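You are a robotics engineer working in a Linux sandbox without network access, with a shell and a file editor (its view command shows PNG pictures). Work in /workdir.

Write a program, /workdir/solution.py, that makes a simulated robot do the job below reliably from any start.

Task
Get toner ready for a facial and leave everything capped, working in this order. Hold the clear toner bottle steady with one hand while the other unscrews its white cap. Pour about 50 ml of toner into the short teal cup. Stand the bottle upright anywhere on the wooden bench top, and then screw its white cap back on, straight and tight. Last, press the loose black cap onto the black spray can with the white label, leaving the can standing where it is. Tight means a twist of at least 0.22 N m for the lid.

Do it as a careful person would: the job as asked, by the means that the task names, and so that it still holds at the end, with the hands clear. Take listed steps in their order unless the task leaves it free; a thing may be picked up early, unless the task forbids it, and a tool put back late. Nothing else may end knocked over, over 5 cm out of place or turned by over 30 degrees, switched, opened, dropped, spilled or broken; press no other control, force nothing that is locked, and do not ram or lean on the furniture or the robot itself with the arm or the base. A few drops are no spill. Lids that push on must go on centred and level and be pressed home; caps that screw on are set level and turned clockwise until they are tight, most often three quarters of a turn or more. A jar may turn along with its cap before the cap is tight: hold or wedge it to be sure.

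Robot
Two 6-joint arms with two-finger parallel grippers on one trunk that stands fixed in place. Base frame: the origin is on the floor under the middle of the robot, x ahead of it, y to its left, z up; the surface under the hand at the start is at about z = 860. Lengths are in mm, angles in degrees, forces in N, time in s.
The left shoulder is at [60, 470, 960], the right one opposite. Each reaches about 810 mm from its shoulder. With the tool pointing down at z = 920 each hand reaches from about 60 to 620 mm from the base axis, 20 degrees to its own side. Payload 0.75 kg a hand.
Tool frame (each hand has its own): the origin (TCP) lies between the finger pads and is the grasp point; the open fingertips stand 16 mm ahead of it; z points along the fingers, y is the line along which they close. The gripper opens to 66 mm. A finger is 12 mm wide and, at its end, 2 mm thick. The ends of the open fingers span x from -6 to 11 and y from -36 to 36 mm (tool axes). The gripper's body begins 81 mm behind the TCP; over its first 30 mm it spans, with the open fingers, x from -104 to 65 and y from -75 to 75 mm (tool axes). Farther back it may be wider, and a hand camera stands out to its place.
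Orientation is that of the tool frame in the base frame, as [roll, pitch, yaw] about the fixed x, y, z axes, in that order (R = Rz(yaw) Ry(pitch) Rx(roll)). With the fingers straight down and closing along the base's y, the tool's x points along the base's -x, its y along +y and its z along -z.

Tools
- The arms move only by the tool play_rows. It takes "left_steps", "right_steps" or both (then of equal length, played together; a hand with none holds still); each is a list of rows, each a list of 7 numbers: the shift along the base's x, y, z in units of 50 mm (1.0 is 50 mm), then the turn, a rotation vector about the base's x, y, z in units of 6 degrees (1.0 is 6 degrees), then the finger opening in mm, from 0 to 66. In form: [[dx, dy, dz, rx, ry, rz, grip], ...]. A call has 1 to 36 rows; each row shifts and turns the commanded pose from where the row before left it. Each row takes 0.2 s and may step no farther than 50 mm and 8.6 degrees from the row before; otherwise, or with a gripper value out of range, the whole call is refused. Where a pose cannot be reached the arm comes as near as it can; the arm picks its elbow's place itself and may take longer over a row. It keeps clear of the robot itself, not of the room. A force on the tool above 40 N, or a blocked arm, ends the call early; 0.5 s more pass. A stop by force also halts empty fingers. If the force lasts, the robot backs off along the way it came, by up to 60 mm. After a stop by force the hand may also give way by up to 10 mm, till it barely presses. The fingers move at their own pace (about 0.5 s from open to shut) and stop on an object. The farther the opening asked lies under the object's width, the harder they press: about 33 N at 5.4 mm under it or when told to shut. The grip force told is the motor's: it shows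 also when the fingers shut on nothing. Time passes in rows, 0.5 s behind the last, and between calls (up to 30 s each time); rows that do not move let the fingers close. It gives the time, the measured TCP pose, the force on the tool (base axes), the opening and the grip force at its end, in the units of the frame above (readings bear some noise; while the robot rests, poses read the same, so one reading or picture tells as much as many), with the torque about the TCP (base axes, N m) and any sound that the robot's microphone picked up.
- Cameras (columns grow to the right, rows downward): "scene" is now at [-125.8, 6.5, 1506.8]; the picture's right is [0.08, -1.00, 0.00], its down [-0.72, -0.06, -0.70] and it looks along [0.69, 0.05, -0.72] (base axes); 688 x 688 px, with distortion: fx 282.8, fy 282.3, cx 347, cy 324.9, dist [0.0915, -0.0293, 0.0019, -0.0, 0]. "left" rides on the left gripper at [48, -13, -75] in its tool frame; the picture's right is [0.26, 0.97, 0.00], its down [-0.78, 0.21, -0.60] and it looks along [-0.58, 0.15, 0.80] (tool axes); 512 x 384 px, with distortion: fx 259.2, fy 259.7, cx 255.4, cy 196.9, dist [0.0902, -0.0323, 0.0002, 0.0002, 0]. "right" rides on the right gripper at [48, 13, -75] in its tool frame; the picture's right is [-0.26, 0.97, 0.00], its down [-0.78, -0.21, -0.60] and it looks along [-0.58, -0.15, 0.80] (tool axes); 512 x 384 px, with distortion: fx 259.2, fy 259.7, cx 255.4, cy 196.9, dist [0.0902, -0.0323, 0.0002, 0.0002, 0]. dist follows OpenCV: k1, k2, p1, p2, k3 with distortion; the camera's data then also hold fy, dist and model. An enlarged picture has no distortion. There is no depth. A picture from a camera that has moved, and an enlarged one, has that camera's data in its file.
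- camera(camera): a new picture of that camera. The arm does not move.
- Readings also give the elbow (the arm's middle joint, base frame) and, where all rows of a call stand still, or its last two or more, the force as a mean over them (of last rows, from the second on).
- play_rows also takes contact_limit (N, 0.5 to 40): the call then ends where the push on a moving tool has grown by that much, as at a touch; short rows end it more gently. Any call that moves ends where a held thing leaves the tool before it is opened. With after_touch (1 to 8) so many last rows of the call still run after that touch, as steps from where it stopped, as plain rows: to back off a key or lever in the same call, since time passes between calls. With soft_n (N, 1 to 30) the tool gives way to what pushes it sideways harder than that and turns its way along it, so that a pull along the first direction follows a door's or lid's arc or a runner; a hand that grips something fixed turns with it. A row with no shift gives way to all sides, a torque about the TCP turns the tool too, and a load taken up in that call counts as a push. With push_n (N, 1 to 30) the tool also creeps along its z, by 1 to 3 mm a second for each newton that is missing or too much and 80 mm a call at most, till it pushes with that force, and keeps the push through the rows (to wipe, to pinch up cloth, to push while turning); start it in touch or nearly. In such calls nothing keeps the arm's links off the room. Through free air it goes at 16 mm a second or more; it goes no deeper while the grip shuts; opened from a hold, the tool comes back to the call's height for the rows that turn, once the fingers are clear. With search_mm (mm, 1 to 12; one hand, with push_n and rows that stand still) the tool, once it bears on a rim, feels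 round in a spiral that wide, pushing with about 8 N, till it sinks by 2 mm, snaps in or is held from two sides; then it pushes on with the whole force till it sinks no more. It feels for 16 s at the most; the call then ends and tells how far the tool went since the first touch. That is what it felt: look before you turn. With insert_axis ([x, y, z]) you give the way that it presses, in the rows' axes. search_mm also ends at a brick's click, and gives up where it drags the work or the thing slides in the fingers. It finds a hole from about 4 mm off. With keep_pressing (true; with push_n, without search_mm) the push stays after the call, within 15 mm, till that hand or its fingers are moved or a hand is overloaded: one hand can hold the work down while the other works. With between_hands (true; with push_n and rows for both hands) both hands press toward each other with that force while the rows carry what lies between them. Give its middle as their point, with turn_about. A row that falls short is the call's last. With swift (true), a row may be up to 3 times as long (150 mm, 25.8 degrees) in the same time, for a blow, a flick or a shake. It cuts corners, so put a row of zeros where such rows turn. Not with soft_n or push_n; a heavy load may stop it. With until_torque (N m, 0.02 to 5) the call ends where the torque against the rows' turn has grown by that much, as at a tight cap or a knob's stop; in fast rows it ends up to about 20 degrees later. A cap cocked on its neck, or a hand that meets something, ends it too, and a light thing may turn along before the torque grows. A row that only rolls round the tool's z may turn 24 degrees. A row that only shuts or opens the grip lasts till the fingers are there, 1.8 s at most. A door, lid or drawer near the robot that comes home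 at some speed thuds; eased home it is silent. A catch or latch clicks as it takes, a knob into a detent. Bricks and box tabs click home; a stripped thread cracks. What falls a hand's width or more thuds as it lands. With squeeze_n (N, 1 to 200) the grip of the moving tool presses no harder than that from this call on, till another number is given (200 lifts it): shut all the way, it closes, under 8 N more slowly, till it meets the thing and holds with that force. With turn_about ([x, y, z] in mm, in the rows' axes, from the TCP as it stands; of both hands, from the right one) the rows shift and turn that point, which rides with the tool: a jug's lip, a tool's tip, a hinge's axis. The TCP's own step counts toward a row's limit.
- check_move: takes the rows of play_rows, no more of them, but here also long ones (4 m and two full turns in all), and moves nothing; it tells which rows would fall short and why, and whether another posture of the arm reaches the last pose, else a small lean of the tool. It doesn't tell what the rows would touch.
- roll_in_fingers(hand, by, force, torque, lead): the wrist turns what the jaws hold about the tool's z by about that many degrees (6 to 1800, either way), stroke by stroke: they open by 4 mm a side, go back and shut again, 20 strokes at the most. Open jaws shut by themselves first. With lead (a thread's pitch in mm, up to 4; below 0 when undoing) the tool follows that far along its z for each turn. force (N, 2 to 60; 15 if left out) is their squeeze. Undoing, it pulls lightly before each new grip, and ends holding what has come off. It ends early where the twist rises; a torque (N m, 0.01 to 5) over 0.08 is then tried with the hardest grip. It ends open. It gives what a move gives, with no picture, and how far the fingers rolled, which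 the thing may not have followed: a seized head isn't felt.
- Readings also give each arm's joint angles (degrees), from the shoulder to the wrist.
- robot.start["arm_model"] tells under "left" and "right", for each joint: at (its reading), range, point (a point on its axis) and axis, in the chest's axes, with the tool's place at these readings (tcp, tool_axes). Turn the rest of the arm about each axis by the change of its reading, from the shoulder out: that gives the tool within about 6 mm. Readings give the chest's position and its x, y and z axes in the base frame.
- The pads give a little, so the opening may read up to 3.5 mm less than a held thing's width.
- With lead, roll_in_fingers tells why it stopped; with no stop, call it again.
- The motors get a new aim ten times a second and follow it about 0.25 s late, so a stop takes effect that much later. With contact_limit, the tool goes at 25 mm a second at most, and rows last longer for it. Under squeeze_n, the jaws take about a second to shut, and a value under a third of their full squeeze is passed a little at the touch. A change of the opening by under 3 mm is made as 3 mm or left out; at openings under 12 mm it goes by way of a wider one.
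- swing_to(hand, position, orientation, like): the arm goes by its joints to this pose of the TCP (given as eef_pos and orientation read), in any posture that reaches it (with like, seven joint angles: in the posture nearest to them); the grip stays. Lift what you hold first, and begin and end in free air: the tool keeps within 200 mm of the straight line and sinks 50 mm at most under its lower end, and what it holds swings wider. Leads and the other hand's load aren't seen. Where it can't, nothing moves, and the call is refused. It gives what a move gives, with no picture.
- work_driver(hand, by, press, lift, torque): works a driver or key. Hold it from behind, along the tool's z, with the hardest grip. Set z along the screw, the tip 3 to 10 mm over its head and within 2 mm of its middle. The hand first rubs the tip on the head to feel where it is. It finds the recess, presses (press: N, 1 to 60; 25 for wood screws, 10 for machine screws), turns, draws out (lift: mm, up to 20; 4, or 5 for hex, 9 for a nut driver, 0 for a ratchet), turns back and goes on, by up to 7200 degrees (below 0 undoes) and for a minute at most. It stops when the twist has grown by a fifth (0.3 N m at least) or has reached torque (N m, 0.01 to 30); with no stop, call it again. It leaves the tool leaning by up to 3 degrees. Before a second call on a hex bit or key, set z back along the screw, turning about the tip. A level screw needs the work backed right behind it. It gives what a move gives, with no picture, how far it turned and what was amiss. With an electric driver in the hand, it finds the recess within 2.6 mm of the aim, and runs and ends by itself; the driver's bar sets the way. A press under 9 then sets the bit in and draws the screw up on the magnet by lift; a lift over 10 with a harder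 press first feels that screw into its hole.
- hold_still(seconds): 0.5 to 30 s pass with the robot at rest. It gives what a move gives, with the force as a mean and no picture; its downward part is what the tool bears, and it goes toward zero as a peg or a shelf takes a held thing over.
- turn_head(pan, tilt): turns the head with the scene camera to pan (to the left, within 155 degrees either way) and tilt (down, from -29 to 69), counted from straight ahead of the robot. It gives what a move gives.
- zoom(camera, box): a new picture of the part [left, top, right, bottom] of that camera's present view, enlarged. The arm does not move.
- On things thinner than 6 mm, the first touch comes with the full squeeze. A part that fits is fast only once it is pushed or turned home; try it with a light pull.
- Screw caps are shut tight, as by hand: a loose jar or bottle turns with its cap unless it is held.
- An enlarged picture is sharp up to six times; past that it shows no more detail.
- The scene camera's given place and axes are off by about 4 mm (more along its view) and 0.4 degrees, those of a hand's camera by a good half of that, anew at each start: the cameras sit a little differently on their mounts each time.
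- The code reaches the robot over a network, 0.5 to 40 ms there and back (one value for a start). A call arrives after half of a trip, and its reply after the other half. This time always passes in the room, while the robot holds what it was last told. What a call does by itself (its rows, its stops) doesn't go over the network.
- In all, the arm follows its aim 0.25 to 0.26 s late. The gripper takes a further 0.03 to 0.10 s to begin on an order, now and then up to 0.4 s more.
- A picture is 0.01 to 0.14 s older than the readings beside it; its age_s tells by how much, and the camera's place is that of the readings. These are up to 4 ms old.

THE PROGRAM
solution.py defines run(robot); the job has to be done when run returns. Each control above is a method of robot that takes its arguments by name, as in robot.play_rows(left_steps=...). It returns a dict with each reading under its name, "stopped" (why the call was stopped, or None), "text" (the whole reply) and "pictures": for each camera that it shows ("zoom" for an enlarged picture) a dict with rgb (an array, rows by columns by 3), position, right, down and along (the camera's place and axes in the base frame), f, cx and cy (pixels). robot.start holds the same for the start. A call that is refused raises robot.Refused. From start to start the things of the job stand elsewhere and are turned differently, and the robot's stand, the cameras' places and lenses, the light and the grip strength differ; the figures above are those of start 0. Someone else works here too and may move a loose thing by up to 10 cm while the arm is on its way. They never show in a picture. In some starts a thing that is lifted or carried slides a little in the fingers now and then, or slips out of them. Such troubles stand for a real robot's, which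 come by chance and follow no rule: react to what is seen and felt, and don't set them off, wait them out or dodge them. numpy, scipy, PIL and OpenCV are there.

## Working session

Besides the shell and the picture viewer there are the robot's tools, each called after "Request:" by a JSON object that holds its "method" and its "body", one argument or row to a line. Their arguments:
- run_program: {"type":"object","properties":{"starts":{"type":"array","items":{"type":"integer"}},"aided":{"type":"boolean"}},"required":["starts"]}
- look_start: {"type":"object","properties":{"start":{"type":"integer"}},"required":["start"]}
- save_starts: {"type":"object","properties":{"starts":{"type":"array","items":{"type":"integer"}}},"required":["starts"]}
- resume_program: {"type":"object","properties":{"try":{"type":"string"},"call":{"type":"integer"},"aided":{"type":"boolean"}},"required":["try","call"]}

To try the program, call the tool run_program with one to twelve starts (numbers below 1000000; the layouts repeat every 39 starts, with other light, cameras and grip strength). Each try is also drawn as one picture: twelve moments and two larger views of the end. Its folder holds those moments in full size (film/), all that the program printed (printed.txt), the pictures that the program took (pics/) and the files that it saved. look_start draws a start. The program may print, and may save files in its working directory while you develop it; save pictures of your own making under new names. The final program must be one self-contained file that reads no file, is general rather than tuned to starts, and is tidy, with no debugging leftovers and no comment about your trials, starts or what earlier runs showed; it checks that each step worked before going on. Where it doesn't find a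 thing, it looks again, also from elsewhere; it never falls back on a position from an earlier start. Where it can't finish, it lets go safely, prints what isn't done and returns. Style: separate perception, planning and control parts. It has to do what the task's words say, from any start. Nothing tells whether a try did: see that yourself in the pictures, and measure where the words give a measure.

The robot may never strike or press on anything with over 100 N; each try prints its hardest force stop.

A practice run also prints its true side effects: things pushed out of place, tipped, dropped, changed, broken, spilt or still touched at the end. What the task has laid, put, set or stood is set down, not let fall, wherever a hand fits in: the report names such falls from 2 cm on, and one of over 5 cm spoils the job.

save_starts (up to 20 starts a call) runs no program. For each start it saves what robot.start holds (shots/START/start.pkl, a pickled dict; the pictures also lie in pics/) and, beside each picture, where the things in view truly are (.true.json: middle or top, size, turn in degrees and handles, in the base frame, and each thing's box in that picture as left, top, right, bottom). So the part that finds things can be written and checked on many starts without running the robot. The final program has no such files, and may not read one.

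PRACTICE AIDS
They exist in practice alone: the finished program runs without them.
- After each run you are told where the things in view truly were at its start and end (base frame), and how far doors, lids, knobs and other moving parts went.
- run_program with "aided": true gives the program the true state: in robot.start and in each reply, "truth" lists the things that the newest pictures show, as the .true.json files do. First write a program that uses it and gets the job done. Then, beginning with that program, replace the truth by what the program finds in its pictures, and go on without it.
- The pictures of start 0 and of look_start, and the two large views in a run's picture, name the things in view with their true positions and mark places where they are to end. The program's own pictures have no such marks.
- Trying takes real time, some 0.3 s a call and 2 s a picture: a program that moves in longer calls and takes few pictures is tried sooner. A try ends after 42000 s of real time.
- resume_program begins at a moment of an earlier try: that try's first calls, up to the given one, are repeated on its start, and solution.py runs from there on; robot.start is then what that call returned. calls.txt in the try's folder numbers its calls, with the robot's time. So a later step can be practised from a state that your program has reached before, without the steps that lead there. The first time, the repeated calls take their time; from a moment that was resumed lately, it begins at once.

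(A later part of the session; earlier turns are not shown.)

View /workdir/dev/v.png

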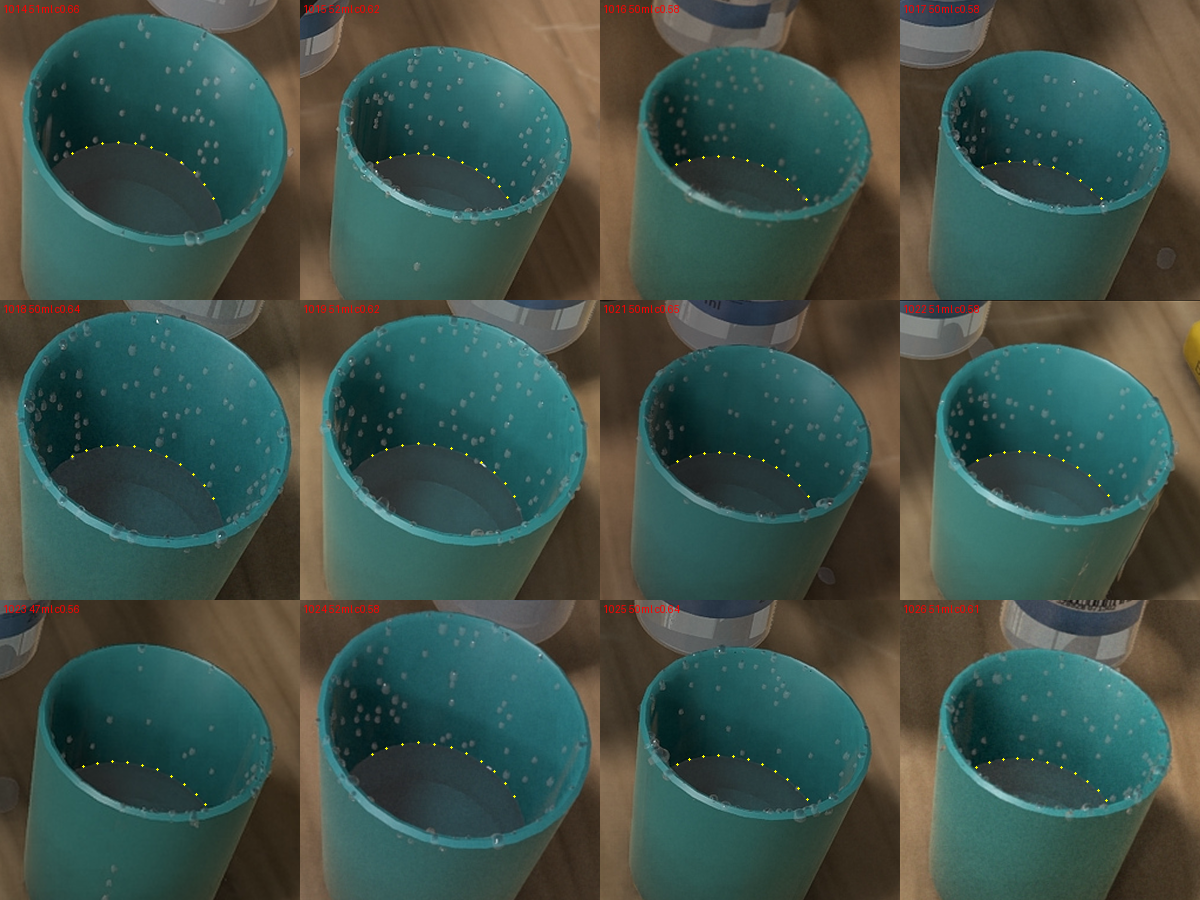

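```bash
cd /workdir/dev; cat src/h_job.py
```

```text
# ======================================================================================
# The job
# ======================================================================================

class Job(Hands):
    """The steps of the job. Each can be begun again with everything standing on the bench."""

    WANTED_ML = 50.0
    STROKE, LEAD = 150.0, 0.012  # degrees that a stroke turns the cap, and mm that it rises for each
    LEAST_TURN = 190.0  # degrees that a straight cap turns at the least before it is tight
    TIGHT, WRIST_FRICTION = 0.28, 0.06  # N m

    def __init__(self, robot):
        super().__init__(robot)
        self.bottle, self.poured, self.watched_cup = BOTTLE, 0.0, None

    # ---- the bottle and its cap

    def steady_bottle(self):
        """Has the left hand hold the bottle as it stands where the right hand can work on it."""
        shape, planner = self.bottle, self.planner
        if self.steadies("left"):
            return
        for _ in range(3):
            if not self.world.loads["left"]:
                self.refresh(shape)
                if planner.steadying(shape):
                    self.take(shape, lambda: planner.steadying(shape))
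                    self.rig.relax("left")
                    self.rig.lean("left", 5)
                    return
                self.lift(self.take(shape, lambda: planner.take("left", shape, (10, 20, 30, 40))))
            self.set_down("left", planner.work_spot)
        raise Trouble("the bottle does not stay within the right hand's reach")

    def sight(self, shape, seat):
        """The pose of a part at this height on the steadied bottle, or None if it isn't there."""
        return self.eyes.look_at_part(shape, standing(self.world.held_pose("left").p, seat), (BOTTLE, OPEN_BOTTLE))

    def reach_for_lid(self, wound):
        """Brings the right fingers around the cap on the steadied bottle, the wrist wound up by so much."""
        lid = self.sight(LID, LID_SEAT)
        neck = (lid or self.world.held_pose("left")).p
        way = self.approach(lambda: plan_of(self.planner.turning(neck, self.world.body("left"), wound)))
        self.rig.grip("right", GRASPS[LID].opening)
        self.rig.move("right", way.tool, mm=6, within=0.8)
        return way.tool

    def wind_back(self, tool):
        """Lets go of the cap and turns the wrist back to `tool` for another stroke."""
        rig, joints = self.rig, self.rig.joints("right")
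        rig.grip("right", 40)
        rig.roll("right", joints[5] - rig.arms["right"].solve(tool, joints, margin=0.0)[5], rate=22)
        rig.settle("right", tool, 0.8)

    def lid_comes_off(self):
        """Draws the cap upward; if the bottle rises with it, the cap is let down again."""
        rig = self.rig
        tools = {hand: rig.pose(hand) for hand in HANDS}
        rig.move("right", tools["right"].shifted(22 * UP), mm=3)
        rises = {hand: rig.pose(hand).p[2] - tools[hand].p[2] for hand in HANDS}
        if rises["right"] - rises["left"] > 6:
            return True
        rig.move("right", tools["right"], mm=3)
        return False

    def unscrew(self):
        rig, world = self.rig, self.world
        tool = self.reach_for_lid(self.STROKE / 2)
        for stroke in range(8):
            if stroke:
                self.wind_back(tool.shifted(min(stroke, 2) * self.STROKE * self.LEAD * UP))
            self.close("right", LID)
            rig.roll("right", self.STROKE, rise=self.STROKE * self.LEAD)
            if stroke >= 2 and self.lid_comes_off():
                self.bottle = OPEN_BOTTLE
                world.loads = {"left": Load(OPEN_BOTTLE, world.loads["left"].grip), "right": nominal_load(LID, 90)}
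                return self.lift("right", tool.p[2] + 44 - rig.pose("right").p[2])
        raise Trouble("the white cap does not come off")

    def uncap(self):
        """Leaves the white cap on the bench. After a mishap, a look tells whether it is still on the bottle."""
        self.steady_bottle()
        if self.bottle is OPEN_BOTTLE and not self.sight(LID, LID_SEAT):
            return self.refresh(LID)
        self.world.places.pop(LID, None)
        self.unscrew()
        self.set_down("right", lambda: self.planner.put_aside("right"))
        self.stand_back("right")

    # ---- the pour

    def aim_pour(self):
        """Brings the bottle beside the cup and the right camera where it looks in; gives the plan of the pour."""
        for _ in range(3):
            plan = self.approach(self.planner.pour, CUP)
            self.travel("right", plan.lookout)
            if not self.refresh(CUP):
                self.watched_cup = self.eyes.cup_in_view("right", plan.cup)
                if self.watched_cup:
                    return plan
            self.stand_back("right")
        raise Trouble("the cup does not stay in view")

    def tip(self, plan, start, end, rate):
        tilts = np.linspace(start, end, 1 + int(np.ceil(abs(end - start) / rate)))[1:]
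        self.rig.follow("left", [plan.tool(tilt) for tilt in tilts])

    def measure(self, running=False):
        """Millilitres in the cup; 0 if the level doesn't show."""
        volume = self.eyes.volume("right", self.watched_cup, covered=50 if running else 25)
        if volume is None:
            raise Trouble("the cup is no longer under the bottle")
        return volume

    def run_toner(self, plan, tilt):
        """Tips the bottle on from `tilt` for a slow stream, and upright as the cup gets its measure; gives the last tilt."""
        history, unseen = [], unseen_volume(self.watched_cup, self.rig.lens("right").pose.p)
        longest_step = np.clip((self.WANTED_ML - unseen) / 25, 0.3, 1.0)
        try:
            while tilt < Pour.TILTS[-1]:
                volume = self.measure(running=True)
                if volume > 0:
                    history.append((self.rig.reading["t"], volume))
                elif history and history[-1][1] > 20:
                    break
                flow = np.polyfit(*np.transpose(history[-3:]), 1)[0] if len(history) > 1 else 3.0 * (volume > self.poured + 2)
                missing = self.WANTED_ML - volume
                if missing < 0.9 + 1.1 * flow:
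                    break
                step = np.clip(0.35 * (np.clip(missing / 4, 1.2, 3.0) - flow), -1.0, longest_step)
                self.rig.follow("left", [plan.tool(tilt + step)])
                tilt += step
            return tilt
        finally:
            if self.grips("left", OPEN_BOTTLE):
                self.tip(plan, tilt, 50, 6)
                self.tip(plan, 50, 0, 4)

    def pour(self):
        if self.poured > self.WANTED_ML - 4:
            return
        if self.world.loads["left"] is None:
            self.take(OPEN_BOTTLE, lambda: self.planner.take("left", OPEN_BOTTLE, (10, 20)))
        self.lift("left")
        plan, tilt = self.aim_pour(), 58
        for _ in range(6):
            volume = self.measure() or self.measure()
            if volume < self.poured - 8:
                raise Trouble("the toner's level is lost from view")
            self.poured = volume
            if volume > self.WANTED_ML - 4:
                return self.stand_back("right")
            for start, end in ((0, 35), (35, tilt)):
                self.check_hold("left", ("scene", "right"))
                plan.fit_to(self.world.loads["left"])
                self.tip(plan, start, end, 3)
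            tilt = self.run_toner(plan, tilt) - 5
        raise Trouble("not enough toner comes out of the bottle")

    # ---- closing the bottle

    def lid_over(self, neck, height, azimuth):
        return holding(self.world.loads["right"], neck.p, height, azimuth)

    def lower_lid(self, neck, azimuth):
        """Lowers the held cap from just above the neck; tells whether it has slid down over it."""
        rig = self.rig
        for aim, enough in ((MOUTH - 6, MOUTH - 3), (LID_SEAT + 1, LID_SEAT + 7)):
            rig.move("right", self.lid_over(neck, aim, azimuth), mm=2)
            for _ in range(2):
                if self.lid_height() > enough:
                    rig.lean("right", 1.5)
            if self.lid_height() > enough:
                return False
        return True

    def lid_height(self):
        return self.world.held_pose("right").p[2] - BENCH_Z

    def seat_lid(self):
        """Sets the held cap over the neck by eye. A landing on the rim tells the cap's height and how the arm drifts."""
        rig, world, drift = self.rig, self.world, np.zeros(3)
        neck = self.sight(COLLAR, COLLAR_SEAT) or world.held_pose("left")
        azimuth = self.approach(lambda: self.planner.lid_azimuth(neck.p)).tool.azimuth
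        self.check_hold("right", ("scene", "right"))
        for aside in [0 * UP] * 3 + [about_z(bearing) @ [1.5, 0, 0] for bearing in (0, 120, 240, 60, 180, 300)]:
            rig.move("right", self.lid_over(neck, MOUTH + 6, azimuth), mm=5, within=0.8)
            neck = self.sight(COLLAR, COLLAR_SEAT) or neck
            self.eyes.check_grip("right", spread=(2, 2, 0.2, 1, 1))
            aim = neck.shifted(aside - drift)
            rig.move("right", self.lid_over(aim, MOUTH + 3, azimuth), mm=3, within=0.5)
            if self.lower_lid(aim, azimuth):
                return
            drift = 0.7 * (world.held_pose("right").p - aim.p) * [1, 1, 0]
            if abs(self.lid_height() - MOUTH) < 3:
                world.slide("right", MOUTH - self.lid_height())
        raise Trouble("the white cap does not go onto the neck")

    def tighten(self, tool):
        """Turns the cap clockwise until it resists enough or the bottle turns along; gives the angle that took."""
        rig, twists, turned = self.rig, [], 0.0
        for _ in range(6):
            self.close("right", LID)
            end, step = turned + self.STROKE, 6.0
            while turned < end:
                rig.roll("right", -step, rise=-step * self.LEAD, rate=5)
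                turned += step
                twists.append(rig.twist("right") - self.WRIST_FRICTION)
                if min(twists[-2:]) > self.TIGHT and len(twists) > 1 or np.sum(np.array(twists[-12:]) > 0.8 * self.TIGHT) > 9:
                    return turned
                step = 12.0 if twists[-1] < 0.05 else 3.0
            self.wind_back(tool)
        raise Trouble("the white cap does not get tight")

    def start_lid(self):
        """Sets the cap on the neck and gives it a first stroke; gives the tool pose for the next one."""
        rig, world = self.rig, self.world
        self.lift(self.take(LID, lambda: self.planner.take("right", LID, (90,))))
        self.seat_lid()
        grip = world.loads["right"].grip
        self.bottle, world.loads = BOTTLE, {"left": Load(BOTTLE, world.loads["left"].grip), "right": None}
        rig.roll("right", -self.STROKE, rise=-self.STROKE * self.LEAD, rate=8, about=grip)
        tool = lid_tool(rig.arms["right"], (rig.pose("right") @ grip).p, -self.STROKE / 2)
        self.wind_back(tool)
        return tool

    def recap(self):
        """Screws the cap on. One that may sit askew, or that binds after too short a turn, is first taken off again."""
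        if self.bottle is BOTTLE:
            self.uncap()
        self.steady_bottle()
        if self.tighten(self.start_lid()) < self.LEAST_TURN - self.STROKE:
            raise Trouble("the white cap sits askew")
        self.rig.relax("right")

    # ---- the can

    def fetch_cap(self):
        """Takes the black cap, by way of a handier spot if no hand can bring it to the can in one go; gives the hand."""
        planner = self.planner
        self.refresh(CAN)
        self.refresh(CAP)
        if planner.take_cap() is None:
            hand = self.take(CAP, lambda: planner.take_cap(for_can=False))
            self.lift(hand)
            self.set_down(hand, lambda: planner.put_aside(hand, near=on_bench([380, self.world.places[CAN].p[1]])))
            self.let_go()
        hand = self.take(CAP, planner.take_cap)
        self.lift(hand)
        return hand

    def aim_cap(self, hand, azimuth):
        """Holds the black cap over the can; gives the point to aim at so that, by eye, it is centred."""
        can = self.world.places[CAN].p
        self.rig.move(hand, holding(self.world.loads[hand], can, CAP_HOVER, azimuth), mm=6, within=1.0)
        self.check_hold(hand)
        held = self.world.held_pose(hand)
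        rim = self.eyes.look_at_part(CAP_RIM, held, (CAP,), (3, 3, 0.3, 0.3, 0.3), reaches=(3.5, 2, 1))
        return can + held.p - rim.p if rim and rim.gap_to(held)[0] < 6 else can

    def press_cap(self, hand, aim, azimuth):
        """Lowers the held cap onto the can and presses harder and harder; tells whether it has snapped home."""
        rig, world = self.rig, self.world
        with suppress(Stopped):
            rig.move(hand, holding(world.loads[hand], aim, CAP_REST + 4, azimuth), mm=4, within=0.6)
            rig.move(hand, holding(world.loads[hand], aim, CAP_REST, azimuth), mm=2)
            for _ in range(18):
                astride = world.held_pose(hand).p[2] > BENCH_Z + CAP_REST + 12
                if "snap" in rig.sounds or astride or np.linalg.norm(rig.force(hand)) > 35:
                    break
                rig.lean(hand, 2.5)
            rig.relax(hand)
        return "snap" in rig.sounds

    def fit_cap(self, hand):
        """Sets the black cap on the can and presses it home, a little to one side if it doesn't catch."""
        rig, world = self.rig, self.world
        azimuth = self.approach(lambda: self.planner.cap_over_can(hand), CAN).tool.azimuth
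        aim, rig.sounds = self.aim_cap(hand, azimuth), ""
        for aside in ((0, 0), (2.5, 0), (-2.5, 0), (1.2, 2.2), (1.2, -2.2), (-1.2, 2.2), (-1.2, -2.2), (5, 0)):
            if self.press_cap(hand, aim[:2] + aside, azimuth):
                world.places[CAPPED_CAN] = world.places.pop(CAN)
                return self.release(hand, GRASPS[CAP].opening)
            self.lift(hand, 4)
        self.lift(hand, CAP_HOVER - CAP_REST)
        raise Trouble("the black cap does not snap onto the can")

    def cap_can(self):
        if CAPPED_CAN not in self.world.places:
            self.let_go()
            self.fit_cap(self.fetch_cap())
        self.let_go()
        self.refresh(CAPPED_CAN)

    # ---- all of it

    def attempt(self, step, tries=4):
        """Does a step, and after a mishap clears the hands and begins it again; tells whether it got done."""
        for count in range(tries):
            try:
                if count:
                    self.let_go()
                step()
                return True
            except Exception as trouble:
                print(f"{step.__name__}: {trouble}")
        return False

    def do(self):
        steps = [(self.survey, "finding the things"), (self.uncap, "unscrewing the white cap"), (self.pour, "pouring the toner"),
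                 (self.recap, "screwing the white cap back on"), (self.cap_can, "pressing the black cap onto the can")]
        for index, (step, _) in enumerate(steps):
            if not self.attempt(step):
                self.attempt(self.let_go, tries=2)
                print("Not done: " + "; ".join(name for _, name in steps[index:]) + ".")
                return
        print(f"Done: about {self.poured:.0f} ml of toner are in the cup, and bottle and can are capped.")


def run(robot):
    Job(robot).do()
```

```bash
cd /workdir/dev; cat src/g_hands.py; cat src/f_rig.py
```

```text
# ======================================================================================
# Control: finding, taking and setting down
# ======================================================================================

class Hands:
    """Handles the things on the bench, and keeps the world in step with what it does."""

    PARKED = np.array([-28.0, -29, 100, 0, 109, -28])
    # Outlooks of the left hand, mirrored for the right one: x, y, z, turn from straight out, pitch and roll.
    OUTLOOKS = [(200, 590, 1150, -28, 90, 0), (400, 480, 1130, 0, 80, 0), (330, 330, 1090, 0, 90, -60),
                (300, 60, 1090, 0, 90, 0), (420, 160, 1090, 0, 80, 90), (330, 40, 1090, 0, 80, -90),
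                (400, 60, 1130, 20, 25, 100), (330, 180, 1130, -25, 20, -120), (440, 300, 1110, -20, 45, 120)]

    def __init__(self, robot):
        self.rig = Rig(robot)
        self.world = World(self.rig)
        self.eyes, self.planner = Eyes(self.rig, self.world), Planner(self.rig, self.world)
        self.out_of_sight = set()

    # ---- looking about

    def outlooks(self, hand):
        arm = self.rig.arms[hand]
        for x, y, z, aside, pitch, roll in self.OUTLOOKS:
            point = np.array([x, y * arm.side, z])
            axes = tool_axes(self.planner.radial(hand, point) + aside * arm.side, pitch, roll * arm.side)
            q = arm.solve(Pose(point, axes), np.array([45, 0, 100, 0, 60 if pitch > 40 else -30, roll]))
            if q is not None:
                yield q

    def survey(self):
        """Calibrates arms and cameras against the bench, and finds the things of the job and the clutter."""
        rig, calibration, shots = self.rig, self.rig.calibration, []
        for hand in HANDS:
            rig.swing(hand, self.PARKED)
        tiles = self.eyes.tiles()
        calibration.grain_map = GrainMap(tiles)
        for hand in HANDS:
            for q in self.outlooks(hand):
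                try:
                    rig.swing(hand, q)
                except rig.robot.Refused:
                    continue
                rig.wait(0.5)
                shots.append((hand, rig.joints(hand), rig.picture(hand).picture))
                calibration.add(*shots[-1])
            rig.swing(hand, self.PARKED)
        calibration.weed()
        if min(map(calibration.count, HANDS)) < 3:
            raise Trouble("the hand cameras could not be matched to the bench")
        tiles = [calibration.scene_view(tile.picture) for tile in tiles]
        self.world.clutter = Clutter(tiles + [calibration.hand_view(*shot) for shot in shots])
        for shape in (BOTTLE, CUP, CAN, CAP):
            self.note(shape, self.eyes.search(shape, tiles, Eyes.TILES))
        self.world.clutter.settle(self.world.places)

    def note(self, shape, guess):
        """Takes a close look at a likely place of a thing; tells whether it is there."""
        pose = guess and self.eyes.look(shape, guess)
        if pose:
            self.world.places[shape] = pose
            self.out_of_sight.discard(shape)
        return bool(pose)

    def find(self, shape):
        """Looks for a thing near its last place, then all over with the arms out of the way."""
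        last = self.world.places.get(shape)
        if last and self.note(shape, self.eyes.search_around(shape, last.p)):
            return True
        for hand in HANDS:
            self.stand_back(hand)
        return self.note(shape, last) or self.note(shape, self.eyes.search(shape, self.eyes.tiles(), Eyes.TILES))

    def find_by_hand(self, shape):
        for hand in HANDS:
            if not self.world.loads[hand]:
                for q in self.outlooks(hand):
                    self.travel(hand, q, lowest=200)
                    view = self.rig.picture(hand)
                    centre = meet_level(view.pose.p, view.pose.axis, BENCH_Z)
                    if view.pose.axis[2] < -0.5 and self.note(shape, self.eyes.search(shape, [view], [centre], 200)):
                        self.stand_back(hand)
                        return True
                self.stand_back(hand)
        return False

    def refresh(self, target=None):
        """Checks that things are where they were, the target closely, and finds those that aren't.

        Tells whether any has moved. If none has, the arms end where they began.
        """
        places, lasts = self.world.places, dict(self.world.places)
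        joints = {hand: self.rig.joints(hand) for hand in HANDS}
        for shape in self.eyes.doubtful(self.out_of_sight | {target}):
            if not (self.note(shape, lasts[shape]) or self.find(shape)):
                self.out_of_sight.add(shape)
        if target and not (self.note(target, lasts.get(target)) or self.find(target) or self.find_by_hand(target)):
            raise Trouble(f"the {target.name} is not to be found")
        if target and target not in lasts:
            self.world.clutter.settle({target: places[target]})
            return True
        if any(last.gap_to(places[shape])[0] > (5 if shape is target else 8) for shape, last in lasts.items()):
            return True
        for hand in HANDS:
            self.travel(hand, joints[hand])
        return False

    # ---- moving

    def travel(self, hand, goal, lowest=40):
        if np.abs(goal - self.rig.joints(hand)).max() < 1.5:
            return
        for start, *way in self.planner.route(hand, goal, lowest):
            if np.abs(way[-1] - start).max() > 0.3:
                self.rig.glide(hand, way, 3.5 if self.world.loads[hand] or min(start[2], way[-1][2]) < 60 else 6.0)

    def stand_back(self, hand):
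        """Takes an arm out of the scene camera's way, unless it is steadying something."""
        if not self.world.loads[hand]:
            self.travel(hand, self.PARKED, lowest=200)
        elif not self.steadies(hand):
            self.travel(hand, self.planner.swung_out(hand))

    def steadies(self, hand):
        return bool(self.world.loads[hand]) and self.world.held_pose(hand).p[2] < BENCH_Z + 6

    def approach(self, plan, target=None):
        """Takes a hand to the beginning of a plan, and plans anew if things have moved meanwhile."""
        hidden = target in self.world.places and not self.eyes.shows(target)
        self.refresh(None if hidden else target)
        for _ in range(5):
            way = plan()
            if way is None:
                raise Trouble(f"there is no room to get at {'the ' + target.name if target else 'a free spot'}")
            self.travel(way.hand, way.joints)
            if not self.refresh(target):
                return way
        raise Trouble("things keep moving")

    # ---- taking and setting down

    def close(self, hand, shape):
        self.rig.grip(hand, SHUT)
        if not self.grips(hand, shape):
            raise Trouble(f"the {hand} hand has missed the {shape.name}")

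    def grips(self, hand, shape):
        return abs(self.rig.width(hand) - GRASPS[shape].width) < 3.5

    def take(self, shape, plan):
        """Closes a hand on a standing thing; gives that hand."""
        rig, grasp = self.rig, GRASPS[shape]
        way = self.approach(plan, shape)
        hand, place = way.hand, self.world.places[shape]
        rig.grip(hand, grasp.opening)
        rig.move(hand, Pose(place.apply([0, 0, grasp.height]), way.tool.R), mm=10, within=1.0)
        self.close(hand, shape)
        tool = rig.pose(hand)
        grip = tool.inverse() @ Pose(self.world.places.pop(shape).p, about_z(tool.azimuth) @ place.R)
        self.world.loads[hand] = Load(shape, Pose(grip.p * [1, 0, 1], grip.R))
        return hand

    def lift(self, hand, height=LIFT):
        self.rig.move(hand, self.rig.pose(hand).shifted(height * UP), mm=8)
        self.check_hold(hand)

    def check_hold(self, hand, cameras=("scene",)):
        shape = self.world.loads[hand].shape
        if not self.grips(hand, shape):
            raise Trouble(f"the {shape.name} has left the {hand} hand")
        if shape is CAP:  # black between black fingers, it doesn't show well enough for more
            self.eyes.check_slide(hand)
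        else:
            self.eyes.check_grip(hand, cameras)

    def set_down(self, hand, plan):
        """Stands the held thing on the bench and draws the hand back."""
        way = self.approach(plan)
        spot = (way.tool @ self.world.loads[hand].grip).p
        self.check_hold(hand)
        self.rig.move(hand, holding(self.world.loads[hand], spot, -1.5, way.tool.azimuth), mm=4)
        shape = self.world.loads[hand].shape
        self.leave(hand)
        self.refresh(shape)

    def release(self, hand, opening=OPEN):
        """Opens the hand and draws it back along its fingers."""
        self.world.loads[hand] = None
        self.rig.grip(hand, opening)
        tool, joints = self.rig.pose(hand), self.rig.joints(hand)
        for distance in (80, 60, 45, 25) if tool.axis[2] > -0.95 else (45, 25):
            path = self.rig.arms[hand].trace(tool.line_to(backed(tool, distance)), joints, jump=20)
            if path and path[-1][2] > LEAST_ELBOW - 3:
                return self.rig.move(hand, backed(tool, distance))

    def leave(self, hand):
        """Leaves the held thing where it is, under the hand."""
        shape = self.world.loads[hand].shape
        self.world.places[shape] = standing(self.world.held_pose(hand).p)
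        self.release(hand, GRASPS[shape].opening)

    def let_go(self):
        """Sets down whatever is held, and takes both hands clear."""
        for hand in ("right", "left"):
            load = self.world.loads[hand]
            if load and self.grips(hand, load.shape) and not self.steadies(hand):
                self.set_down(hand, lambda: self.planner.put_aside(hand))
            elif load:
                self.leave(hand)
            elif self.planner.clearance([self.world.body(hand)], others=[self.world.body(OTHER[hand])]) < 12:
                self.release(hand, np.clip(self.rig.width(hand) + 18, max(self.rig.opening[hand], GRASPS[LID].opening), OPEN))
            self.stand_back(hand)
            self.rig.grip(hand, OPEN)


# ======================================================================================
# Control: motions and pictures in true coordinates
# ======================================================================================

ROW_UNITS = np.repeat([50.0, 6.0], 3)
ROWS_PER_CALL = 36


def pose_read(reading, hand):
    axes = Rotation.from_euler("xyz", reading[hand + "_orientation"], degrees=True).as_matrix()
    return Pose(np.array(reading[hand + "_eef_pos"]), axes)


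class Rig:
    """The robot with its calibration applied."""

    def __init__(self, robot):
        self.robot, self.reading = robot, robot.start
        self.arms = {hand: Arm(robot.start, hand) for hand in HANDS}
        self.calibration = Calibration(self.arms)
        self.opening = dict.fromkeys(HANDS, OPEN)
        self.command = {hand: self.read_pose(hand) for hand in HANDS}
        self.pictures = robot.start["pictures"]
        self.mounts = {hand: self.read_pose(hand).inverse() @ View(self.pictures[hand]).given for hand in HANDS}
        self.sounds = ""

    # ---- readings

    def joints(self, hand):
        return np.array(self.reading[hand + "_joint angles"])[Arm.JOINTS]

    def fine_joints(self, hand):
        return self.arms[hand].unread(self.read_pose(hand), self.joints(hand))

    def read_pose(self, hand):
        return pose_read(self.reading, hand)

    def pose(self, hand):
        return self.arms[hand].correction(self.joints(hand)) @ self.read_pose(hand)

    def width(self, hand):
        return self.reading[hand + "_grip_width"]

    def force(self, hand):
        return np.array(self.reading[hand + "_contact_force"])

    def twist(self, hand):
        """The torque that resists a clockwise turn of the hand."""
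        return -np.dot(self.reading[hand + "_torque"], self.read_pose(hand).axis)

    # ---- motions

    def call(self, control, **arguments):
        reply = getattr(self.robot, control)(**arguments)
        self.sounds += "".join(line for line in reply["text"].splitlines() if line.startswith("heard"))
        if "left_eef_pos" in reply:
            self.reading = reply
        return reply

    def wait(self, seconds):
        self.call("hold_still", seconds=seconds)

    def play(self, hand, poses):
        """Commands poses, as the robot reads them, a row each."""
        for first in range(0, len(poses), ROWS_PER_CALL):
            way = [self.command[hand], *poses[first:first + ROWS_PER_CALL]]
            rows = [[*(a.step_to(b) / ROW_UNITS).tolist(), self.opening[hand]] for a, b in zip(way, way[1:])]
            reply = self.call("play_rows", **{hand + "_steps": rows})
            if reply["stopped"] or "out of reach" in reply["text"]:
                self.command[hand] = self.read_pose(hand)
                raise Stopped(f"the {hand} arm stopped: {reply['stopped'] or 'out of reach'}")
            self.command[hand] = way[-1]

    def lead(self, hand):
        """The joints, and by how much their commands lead them."""
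        q = self.fine_joints(hand)
        return q, self.arms[hand].unread(self.command[hand], q) - q

    def play_joints(self, hand, path, nudge=False):
        """Plays a path of joint readings, each command leading its joint by the drag that it will meet."""
        arm, poses = self.arms[hand], [self.command[hand]]
        start, lead = self.lead(hand)
        for before, q in zip([start, *path], path):
            low, high = arm.drag(q)
            if nudge:
                lead = np.clip(lead + 0.7 * (q - before), low - 0.6, high + 0.6)
            else:
                lead = np.clip(lead + 6 * (q - before), low, high)
            poses += poses[-1].line_to(arm.read_pose(q + lead), 45, 8)
        self.play(hand, poses[1:])

    def swing(self, hand, q):
        pose = self.arms[hand].read_pose(q)
        reply = self.call("swing_to", hand=hand, position=pose.p.tolist(), like=np.insert(q, 2, 0.0).tolist(),
                          orientation=Rotation.from_matrix(pose.R).as_euler("xyz", degrees=True).tolist())
        self.command[hand] = self.read_pose(hand) if reply["stopped"] else pose
        if reply["stopped"]:
            raise Stopped(f"the {hand} arm stopped: {reply['stopped']}")

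    def glide(self, hand, way, pace):
        """Goes through free air by these joint readings, at up to `pace` degrees a row."""
        start, goal = self.joints(hand), way[-1]
        if start[4] * goal[4] < 0:
            try:
                return self.swing(hand, goal)
            except self.robot.Refused:  # rows get past the straight wrist only while it is not rolled
                way = [start * [1, 1, 1, 0, 1, 0], goal * [1, 1, 1, 0, 1, 0], goal]
        self.play_joints(hand, [q for a, b in zip([start, *way], way) for q in joint_line(a, b, pace)])
        if np.abs(self.joints(hand) - goal).max() > 1.5:  # the robot's aim is not the one kept here: set it anew
            self.swing(hand, goal)

    def follow(self, hand, poses):
        path = self.arms[hand].trace(poses, self.joints(hand), margin=0.0)
        if path is None:
            raise Trouble(f"the {hand} arm cannot follow its path")
        self.play_joints(hand, path)

    def move(self, hand, goal, mm=12.0, within=None):
        """Straight move at up to `mm` a row; with `within` the rest error is then worked off."""
        self.follow(hand, self.pose(hand).line_to(goal, mm))
        if within:
            self.settle(hand, goal, within)

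    def settle(self, hand, goal, within):
        """Nudges the hand till it is `within` mm of the goal sideways, and about twice that in height."""
        for _ in range(8):
            path = self.arms[hand].trace([goal], self.joints(hand), jump=8, margin=0.0)
            if path is None or np.linalg.norm(self.pose(hand).step_to(goal) * [1, 1, 0.4, 0.5, 0.5, 0.5]) < within:
                return
            self.play_joints(hand, path, nudge=True)

    def roll(self, hand, angle, rise=0.0, rate=12.0, about=Pose(np.zeros(3), about_y(180))):
        """Turns the hand anticlockwise about the z axis of `about` (tool's frame), rising along it."""
        count = int(np.ceil(abs(angle) / rate))
        self.play(hand, [self.command[hand] @ about @ Pose(rise * k * UP, about_z(angle * k)) @ about.inverse()
                         for k in np.arange(1, count + 1) / count])

    def lean(self, hand, newtons):
        """Presses down harder by so much."""
        arm, (q, lead) = self.arms[hand], self.lead(hand)
        self.play(hand, self.command[hand].line_to(arm.read_pose(q + lead + arm.give(q, -newtons * UP)), 3, 1))

    def relax(self, hand):
        """Takes the pressure off: commands the hand to stay where it is."""
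        arm, q = self.arms[hand], self.fine_joints(hand)
        self.play(hand, self.command[hand].line_to(arm.read_pose(q + np.mean(arm.drag(q), 0)), 5, 1))

    def grip(self, hand, opening):
        if opening != self.opening[hand]:
            self.opening[hand] = float(opening)
            self.play(hand, [self.command[hand]] * 3)

    # ---- pictures

    def _view(self, camera, picture):
        if camera == "scene":
            return self.calibration.scene_view(picture)
        return self.calibration.hand_view(camera, self.joints(camera), picture)

    def picture(self, camera):
        return self._view(camera, self.call("camera", camera=camera)["pictures"][camera])

    def lens(self, camera):
        """What the camera would see now, without taking a picture."""
        view = self._view(camera, self.pictures[camera])
        if camera == "scene":
            return view
        return view.at(self.arms[camera].camera_pose(self.joints(camera), self.read_pose(camera) @ self.mounts[camera]))

    def zoom(self, camera, point, radius):
        """An enlarged picture of a ball in space."""
        lens = self.lens(camera)
        pixels = lens.project(point + radius * np.r_[lens.pose.R.T[:2], -lens.pose.R.T[:2]])
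        half = lens.size / 2 * np.clip(np.max(np.ptp(pixels, axis=0) / lens.size), 1 / 6, 1)
        middle = np.clip((pixels.min(0) + pixels.max(0)) / 2, half, lens.size - half)
        box = np.clip(np.r_[middle - half, middle + half], 0, np.r_[lens.size, lens.size])
        return self._view(camera, self.call("zoom", camera=camera, box=box.tolist())["pictures"]["zoom"])
```

```bash
cd /workdir/dev; cat t50.py; cat lv.py; cat src/z_dbg.py; cat src/d_world.py
```

```text
import re,glob,pickle,sys,numpy as np
np.set_printoptions(suppress=True,precision=1,linewidth=200,floatmode='fixed',sign=' ')
A=lambda s:np.array(s.split(),float)
for d in sorted(sum([glob.glob(f'/workdir/runs/{int(r):03d}_*') for r in sys.argv[1:]],[])):
    T=open(d+'/dbg.txt').read()
    for part in T.split('start_lid()')[1:]:
        part=part.split('tighten')[0]
        c=re.search(r'close\(right,white cap\) -> None right \[(.*?)\]',part)
        g=re.findall(r'check_grip\(right.*?grip\[(.*?)\] .*mid\[(.*?)\] true\[(.*?)\]',part.split('let_go')[0])
        hs=[(float(h),A(p)[2]) for h,p in re.findall(r'lid_height\(\) -> (\S+) right \[(.*?)\]',part)]
        rim=[z-138 for h,z in hs[2::3] if h>135.3]; seat=[z for h,z in hs if h<127.5]
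        dz=np.mean([A(m)[2]-A(t)[2] for _,m,t in g[1:]])
        print(d[-11:].strip('/'),'pick %.1f'%A(c[1])[2],'lift %.1f'%A(g[0][0])[2],'hover %.1f'%A(g[1][0])[2],'last %.1f'%A(g[-1][0])[2],'by truth %.1f'%(A(g[-1][0])[2]+dz),'by rim %s'%(('%.1f'%np.mean(rim)) if rim else '-'),'seat z-126: %s'%(('%.1f'%(seat[-1]-126)) if seat else '-'))
"""python3 lv.py RUN:START FROMCALL TOCALL [regex to drop] -> compact trace"""
import sys,re
from lg import rdir
n=0; out=[]; drop=re.compile(sys.argv[4] if len(sys.argv)>4 else '^$')
for l in open(rdir(sys.argv[1])+'/dbg.txt'):
    l=l.strip(); m=re.match(r'\[(\d+) L',l) or re.match(r'! (\d+)',l)
    if m: n=int(m[1])
    if not int(sys.argv[2])<=n<=int(sys.argv[3]) or re.search(r"None \['stops so far[^,]*, [^,]*N'\]$",l) or drop.search(l): continue
    l=re.sub(r'look\(([^,]*),.*?\) ->',r'look(\1) ->',l); l=re.sub(r'pour az.*?\]\)','..)',l); l=re.sub(r' +',' ',l).replace('[ ','[').replace('. ',' ')
    m=re.search(r'(twist|measure)\(.*-> (\S+) \S+ (\S+)',l)
    if m: out[-1]+=f' {m[2]}@{m[3]}'
    elif l.startswith('level'): out[-1]+=' c'+l.split()[-1]
    else: out.append(l[:150])
print('\n'.join(out[:70]))


import pickle, os, time, traceback
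np.set_printoptions(suppress=True,linewidth=200,precision=1)
LOG=[]; STACK=[]; OUT=open('dbg.txt','w'); J=[None]
def say(*a): print(' '*len(STACK),*a,file=OUT,flush=True)
TN={BOTTLE:'toner bottle',OPEN_BOTTLE:'toner bottle',LID:'lid',CUP:'mixing cup',CAN:'deodorant can',CAPPED_CAN:'deodorant can',CAP:'deodorant can cap',CAP_RIM:'deodorant can cap',COLLAR:'toner bottle'}
class Spy:
    def __init__(s,robot):
        s._r=robot; s.start=robot.start; s.Refused=robot.Refused; s.n=0; s.truth={}
    def __getattr__(s,name):
        f=getattr(s._r,name)
        def g(**kw):
            s.n+=1; r=f(**kw); rig=J[0].rig
            for t in r.get('truth') or []: s.truth[t['name']]=t
            if name in('camera','zoom'):
                pic=dict(list(r['pictures'].values())[0]); v=rig._view(kw['camera'],pic); W=J[0].world
                pic['rgb']=cv2.imencode('.jpg',pic['rgb'],[1,97,cv2.IMWRITE_JPEG_SAMPLING_FACTOR,cv2.IMWRITE_JPEG_SAMPLING_FACTOR_444])[1]
                LOG.append(dict(tag=f'{s.n}:'+'/'.join(STACK[-3:]),cam=kw['camera']+('_zoom' if name=='zoom' else ''),pic=pic,pose=tuple(v.pose),truth=r.get('truth'),t=rig.reading['t'],
                    tool={h:tuple(rig.pose(h)) for h in HANDS},q={h:rig.joints(h) for h in HANDS},w={h:rig.width(h) for h in HANDS},places={k.name:tuple(p) for k,p in W.places.items()},
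                    loads={h:l and (l.shape.name,tuple(l.grip)) for h,l in W.loads.items()}))
            extra=[l for l in r['text'].split('\n') if not l.startswith(('left_','right_','chest','head','t:','stops so far')) and 'joints allow' not in l and ('heard' in l or name not in('camera','zoom'))]
            if extra or r['stopped']: say('!',s.n,name,r['stopped'],str(extra)[:200])
            return r
        return g
def brief(x):
    if isinstance(x,Shape): return x.name
    if isinstance(x,Approach): return f'{x.hand} q{x.joints.round()} {x.tool.p-860*UP} az{x.tool.azimuth:.0f}'
    if isinstance(x,Pour): return f'pour az{x.azimuth:.0f} side{x.side} h{np.round(x.heights).astype(int).tolist()} q{x.joints.round()}'
    if isinstance(x,Pose): return str(x.p-860*UP)
    if isinstance(x,(float,np.floating)): return '%.2f'%x
    if isinstance(x,np.ndarray): return str(x)
    if isinstance(x,(list,tuple)) and len(x)<5: return '('+','.join(brief(y) for y in x)+')'
    if isinstance(x,(str,int,bool,type(None),np.bool_)): return str(x)
    return '.'
def tpose(shape):
    t=J[0].rig.robot.truth.get(TN.get(shape)); 
    return t and (np.array(t.get('centre') or t.get('top'))-860*UP)
def trace(cls,name,enter=True,post=None,quiet=False):
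    f=getattr(cls,name)
    def g(self,*a,**k):
        rig=J[0].rig; head=f"{name}({','.join(brief(x) for x in a)})"
        if enter: say(f"[{rig.robot.n} L{len(LOG)} t{rig.reading['t']:.0f}]",head)
        STACK.append(name); t=time.process_time()
        try: r=f(self,*a,**k)
        except Exception as e:
            STACK.pop(); say('EXC',name,repr(e)[:150]); raise
        STACK.pop(); t=time.process_time()-t; p=post(self,r,*a,**k) if post else ''
        if (not enter or post) and not (quiet and not r): say('' if enter else f'L{len(LOG)}',head if not enter else name,'->',brief(r),p,'cpu%.0f'%t if t>2 else '')
        return r
    g.__name__=name; setattr(cls,name,g)
def state(h):
    rig=J[0].rig; return f"{h} {rig.pose(h).p-860*UP} F{rig.force(h)} w{rig.width(h)} ff{rig.reading[h+'_finger_force']}"
def heldvs(h):
    W=J[0].world; l=W.loads[h]
    if not l: return ''
    P=W.held_pose(h); c={LID:9,CAP:24.5}.get(l.shape,69); t=tpose(l.shape)
    return f'grip{l.grip.p} tilt{angle_between(P.axis,UP):.1f} mid{P.apply([0,0,c])-860*UP} true{t}'
for n in 'survey uncap pour recap cap_can steady_bottle unscrew seat_lid tighten take set_down let_go find find_by_hand release lift run_toner fetch_cap fit_cap press_cap aim_pour start_lid'.split(): trace(Job,n)
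trace(Job,'close',False,lambda s,r,h,sh:state(h))
trace(Job,'lid_comes_off',False,lambda s,r:state('right')+' '+state('left'))
trace(Job,'lid_height',False,lambda s,r:state('right'))
trace(Rig,'lean',False,lambda s,r,h,n:state(h))
trace(Job,'tighten',False)
trace(Eyes,'look_at_part',False,lambda s,r,sh,*a,**k:f'true{tpose(sh)}')
trace(Job,'measure',False,lambda s,r,**k:f"t{s.rig.reading['t']} tilt{angle_between(s.world.held_pose('left').axis,UP):.1f}")
trace(Rig,'twist',False,lambda s,r,h:f'q6 {s.joints(h)[5]}')
trace(Eyes,'look',False,lambda s,r,sh,*a,**k:f'true{tpose(sh)}')
trace(Eyes,'search',False)
trace(Eyes,'cup_in_view',False)
_rl=read_level
def read_level(v,c,k):
    r=_rl(v,c,k); say('level %.1f contrast %.2f'%r); return r
trace(Eyes,'doubtful',False,quiet=True)
trace(Eyes,'check_grip',False,lambda s,r,h,*a,**k:heldvs(h))
trace(Eyes,'check_slide',False,lambda s,r,h,*a,**k:heldvs(h))
for n in 'take steadying work_spot put_aside lid_azimuth pour watch take_cap cap_over_can'.split(): trace(Planner,n,False)
def run(robot):
    job=J[0]=Job(Spy(robot))
    try: job.do()
    except Exception: traceback.print_exc(file=OUT); print('CRASH',traceback.format_exc()[-300:])
    finally:
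        rig=job.rig; C=rig.calibration; say('end',rig.robot.n,rig.reading['t'],[round(C.misfit(t,C.scene_error,rig.arms[t.hand].error).std(),1).item() for t in C.ties])
        for k in('toner bottle','lid','mixing cup','deodorant can','deodorant can cap'): say({a:b for a,b in rig.robot.truth.get(k,{}).items() if a not in('size','box')})
        pickle.dump(LOG,open('log.pkl','wb')); pickle.dump(dict(start=robot.start,err={h:rig.arms[h].error for h in HANDS},scene=C.scene_error,solid=job.world.clutter and np.packbits(job.world.clutter.solid),front=job.world.clutter and job.world.clutter.front),open('cal.pkl','wb'))
# ======================================================================================
# Perception: what is where
# ======================================================================================

# A held thing: its shape, and its pose in the tool's frame.
Load = namedtuple("Load", "shape grip")


def box_skin(box):
    lines = [np.linspace(low, high, 2 + int((high - low) / 19)) for low, high in box]
    points = np.stack(np.meshgrid(*lines), -1).reshape(-1, 3)
    return points[np.isclose(points[..., None], box).any((1, 2))]


class Body:
    """The room that an arm takes up at given joints."""

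    # Finger rail, motor, bracket and camera, in the tool's frame.
    BOXES = np.array([(-28, 28, -76, 76, -98, -72), (-38, 32, -27, 27, -140, -75), (-112, -35, -25, 25, -140, -95),
                      (30, 65, -25, 25, -92, -70)], float).reshape(-1, 3, 2)
    SKIN = np.concatenate([box_skin(box) for box in BOXES])

    def __init__(self, arm, q, width, load=None):
        self.tool, self.width, self.load = arm.true_pose(q), width, load
        _, elbow, wrist = arm.chain(q + arm.error[:6])
        self.links = [(arm.shoulder, elbow, 45.0), (elbow, wrist, 40.0), (wrist, self.tool.apply([0, 0, -150]), 38.0)]

    @staticmethod
    def finger_size(back):
        """Half the breadth, and the thickness, of a finger this far behind its tip."""
        return 8.5 + 0.3 * back, 3.0 + 0.34 * back

    def balls(self):
        """Middles and radii of balls that cover hand and arm, without the fingers."""
        middles = [self.tool.apply(self.SKIN)] + [np.linspace(a, b, 9) for a, b, _ in self.links]
        return np.concatenate(middles), np.r_[np.zeros(len(self.SKIN)), np.repeat([r for _, _, r in self.links], 9)]

    @classmethod
    def tips(cls, width, load):
        """Points on the fingers and on what they hold, in the tool's frame."""
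        back, across, outer, side = (a.ravel() for a in np.meshgrid([0, 15, 32, 50, 70], [-1, 0, 1], [0, 1], [-1, 1]))
        breadth, thickness = cls.finger_size(back)
        fingers = np.c_[2 + across * breadth, side * (width / 2 + outer * thickness), 16 - back]
        return np.r_[fingers, load.grip.apply(load.shape.skin)] if load else fingers

    def distance(self, points, ignored=()):
        local = self.tool.inverse().apply(points)
        back, aside = 16 - local[..., 2], np.abs(local[..., 1]) - self.width / 2
        breadth, thickness = self.finger_size(np.clip(back, 0, 88))
        parts = [box_distance(np.stack([np.abs(local[..., 0] - 2) - breadth, np.maximum(-aside, aside - thickness),
                                        np.maximum(-back, back - 88)], -1))]
        parts += [box_distance(np.maximum(box[:, 0] - local, local - box[:, 1])) for box in self.BOXES]
        for a, b, radius in self.links:
            along = np.clip((points - a) @ (b - a) / ((b - a) @ (b - a)), 0, 1)
            parts.append(np.linalg.norm(points - a - along[..., None] * (b - a), axis=-1) - radius)
        if self.load and self.load.shape not in ignored:
            parts.append(self.load.shape.distance(self.load.grip.inverse().apply(local)))
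        return np.min(parts, 0)


class World:
    """What is known of the things on the bench and in the hands."""

    def __init__(self, rig):
        self.rig = rig
        self.places = {}
        self.loads = dict.fromkeys(HANDS)
        self.clutter = None

    def body(self, hand):
        return Body(self.rig.arms[hand], self.rig.joints(hand), self.rig.width(hand), self.loads[hand])

    def held_pose(self, hand):
        return self.rig.pose(hand) @ self.loads[hand].grip

    def slide(self, hand, distance):
        """Notes that the held thing sits so much higher in the fingers than was thought."""
        shape, grip = self.loads[hand]
        self.loads[hand] = Load(shape, grip.shifted(distance * grip.axis))

    def distance(self, points, ignored=()):
        """How far points are from the known things on the bench."""
        return np.min([np.full(points.shape[:-1], 1e3)] + [shape.distance(place.inverse().apply(points))
                                                          for shape, place in self.places.items() if shape not in ignored], 0)

    def hider(self, ignored=(), bodies=None):
        """A test for points that lie inside the arms or the known things."""
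        bodies = [self.body(hand) for hand in HANDS] if bodies is None else bodies
        return lambda points: np.min([self.distance(points, ignored)] + [body.distance(points, ignored) for body in bodies], 0) < 1


def visible_share(shape, pose, view, hidden):
    points = pose.apply(shape.outline(pose.inverse().apply(view.pose.p))[0])[::3]
    return np.mean(view.inside(view.project(points), 6) & ~hidden(sight_lines(points, view.pose.p)).any(1))


class Eyes:
    """Takes pictures, without moving the arms, and keeps the world up to date."""

    TILES = [(x, y) for x in (340, 560) for y in (-260, 0, 260, 480)]
    SLIDE = (2.5, 0.7, 6, 1, 5)  # a held thing hardly shifts or tips toward a finger
    HAND_CAMERA_ERROR = 0.03  # radians; a smaller shift in a hand's picture is no sign that a thing has moved

    def __init__(self, rig, world):
        self.rig, self.world = rig, world

    def tiles(self):
        return [self.rig.zoom("scene", on_bench(tile), 150) for tile in self.TILES]

    def close_up(self, camera, shape, pose):
        return self.rig.zoom(camera, pose.apply([0, 0, shape.height / 2]), np.hypot(shape.height / 2, shape.radius) + 14)

    def shows(self, shape):
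        """Whether a thing's last place is in plain view of the scene camera."""
        return visible_share(shape, self.world.places[shape], self.rig.lens("scene"), self.world.hider((shape,))) > 0.45

    def look(self, shape, guess):
        """The pose of a thing that stands near a guess, by the first camera that shows it from above; None if none does."""
        hidden = self.world.hider((shape,))
        for camera in ("scene", *HANDS):
            lens = self.rig.lens(camera)
            sight = guess.apply([0, 0, shape.height]) - lens.pose.p
            if unit(sight)[2] < -0.35 and visible_share(shape, guess, lens, hidden) > 0.3:
                view = self.close_up(camera, shape, guess)
                fit = best_fit(shape, guess, in_depth(view, guess), [EdgeFinder(view, hidden)], reaches=(8, 4, 2, 1))
                if fit.support > 0.68 and fit.share > 0.25:
                    aim_error = 0.0 if camera == "scene" else self.HAND_CAMERA_ERROR * np.linalg.norm(sight)
                    return fit.pose if fit.pose.gap_to(guess)[0] >= aim_error else guess
        return None

    def look_at_part(self, shape, guess, wholes, spread=(6, 6, 0.5, 0.7, 0.7), reaches=(8, 4, 2, 1)):
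        """The pose of a part that sits on one of the `wholes`, or None if the scene camera doesn't show it there."""
        view, hidden = self.close_up("scene", shape, guess), self.world.hider((shape, *wholes))
        fit = fit_shape(shape, guess, [EdgeFinder(view, hidden)], spread, reaches)
        return fit.pose if fit.support > 0.6 and fit.share > 0.25 else None

    def search(self, shape, views, centres, radius=145):
        """The likeliest pose of a shape in these views, or None."""
        hidden = self.world.hider((shape,))
        fits = [search_shape(shape, view, centre, radius, hidden) for view, centre in zip(views, centres)]
        fits = [fit for fit in fits if fit and self.world.distance(fit.pose.apply([0, 0, shape.height / 2]), (shape,)) > 8]
        return max(fits, key=lambda fit: fit.support * min(fit.share, 0.7)).pose if fits else None

    def search_around(self, shape, point):
        return self.search(shape, [self.rig.zoom("scene", on_bench(point, shape.height / 2), 190)], [point])

    def doubtful(self, skipped):
        """The things on the bench that are in plain view of the scene camera, but not where they were."""
        places = {shape: place for shape, place in self.world.places.items() if shape not in skipped and self.shows(shape)}
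        if not places:
            return []
        middles = np.array([place.apply([0, 0, shape.height / 2]) for shape, place in places.items()])
        centre = (middles.min(0) + middles.max(0)) / 2
        view = self.rig.zoom("scene", centre, np.linalg.norm(middles - centre, axis=1).max() + 90)
        fits = {shape: fit_shape(shape, place, [EdgeFinder(view, self.world.hider((shape,)))], FIXED, reaches=(4, 2, 1.5))
                for shape, place in places.items()}
        return [shape for shape, fit in fits.items() if fit.support < 0.6 or fit.pose.gap_to(places[shape])[0] > 5]

    def fit_grip(self, hand, cameras, spread, slides):
        """How the held thing sits in the fingers, by those of the cameras that show it."""
        shape, grip = self.world.loads[hand]
        tool, hidden = self.rig.pose(hand), self.world.hider((shape,))
        finders = [EdgeFinder(self.close_up(camera, shape, tool @ grip), hidden) for camera in cameras
                   if visible_share(shape, tool @ grip, self.rig.lens(camera), hidden) > 0.2]
        return best_fit(shape, grip, [slide * grip.axis for slide in slides if abs(slide) < shape.height / 3], finders,
                        spread=spread, reaches=(10, 5, 2.5, 1.5, 1), carriers=[tool] * len(finders))

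    def check_grip(self, hand, cameras=("scene",), spread=SLIDE):
        fit = self.fit_grip(hand, cameras, spread, (-10, -20))
        if fit.support > 0.5:
            self.world.loads[hand] = self.world.loads[hand]._replace(grip=fit.pose)

    def check_slide(self, hand):
        """Measures only how far the held thing has slid along its axis, by the hand's own camera."""
        grip, fit = self.world.loads[hand].grip, self.fit_grip(hand, (hand,), (1, 1, 6, 1, 1), (-8, -16))
        if fit.support > 0.68:
            self.world.slide(hand, (fit.pose.p - grip.p) @ grip.axis)

    def cup_in_view(self, camera, cup):
        """The cup's pose as this camera sees it, or None if it isn't near this place."""
        view = self.close_up(camera, CUP, cup)
        fit = fit_shape(CUP, cup, [EdgeFinder(view, self.world.hider((CUP,)))], (10, 10, 3, 1, 1), reaches=(16, 8, 4, 2, 1))
        return fit.pose if fit.support > 0.5 and fit.pose.gap_to(cup)[0] < 25 else None

    def volume(self, camera, cup, covered):
        """Millilitres in the cup (0 if no liquid shows); None if it has left the place where this camera saw it."""
        view = self.close_up(camera, CUP, cup)
        fit = fit_shape(CUP, cup, [EdgeFinder(view, self.world.hider((CUP,)))], (8, 8, 3, 0.3, 0.3))
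        if fit.support < 0.5 or fit.pose.gap_to(cup)[0] > 12:
            return None
        level, contrast = read_level(view, fit.pose, covered)
        return cup_volume(level) if contrast > 0.38 else 0.0
```

```bash
cd /workdir/dev; python3 t50.py 44 | cut -c1-200 | head -70; wc -l ../runs/044_start1014/dbg.txt; grep -n "seat_lid\|start_lid\|EXC" ../runs/044_start1014/dbg.txt | cut -c1-200
```

```text
386 ../runs/044_start1014/dbg.txt
188:  [309 L135 t323] start_lid()
196:   [319 L140 t333] seat_lid()
281:   EXC seat_lid Trouble('the white cap does not go onto the neck')
282:  EXC start_lid Trouble('the white cap does not go onto the neck')
283: EXC recap Trouble('the white cap does not go onto the neck')
301:  [511 L174 t502] start_lid()
309:   [530 L179 t520] seat_lid()
numpy/_core/fromnumeric.py:3860: RuntimeWarning: Mean of empty slice.
  return _methods._mean(a, axis=axis, dtype=dtype,
numpy/_core/_methods.py:144: RuntimeWarning: invalid value encountered in scalar divide
  ret = ret.dtype.type(ret / rcount)
Traceback (most recent call last):
  File "/workdir/dev/t50.py", line 13, in <module>
    print(d[-11:].strip('/'),'pick %.1f'%A(c[1])[2],'lift %.1f'%A(g[0][0])[2],'hover %.1f'%A(g[1][0])[2],'last %.1f'%A(g[-1][0])[2],'by truth %.1f'%(A(g[-1][0])[2]+dz),'by rim %s'%(('%.1f'%np.mean(rim)) if rim else '-'),'seat z-126: %s'%(('%.1f'%(seat[-1]-126)) if seat else '-'))
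                                                                  ~^^^
IndexError: list index out of range
```

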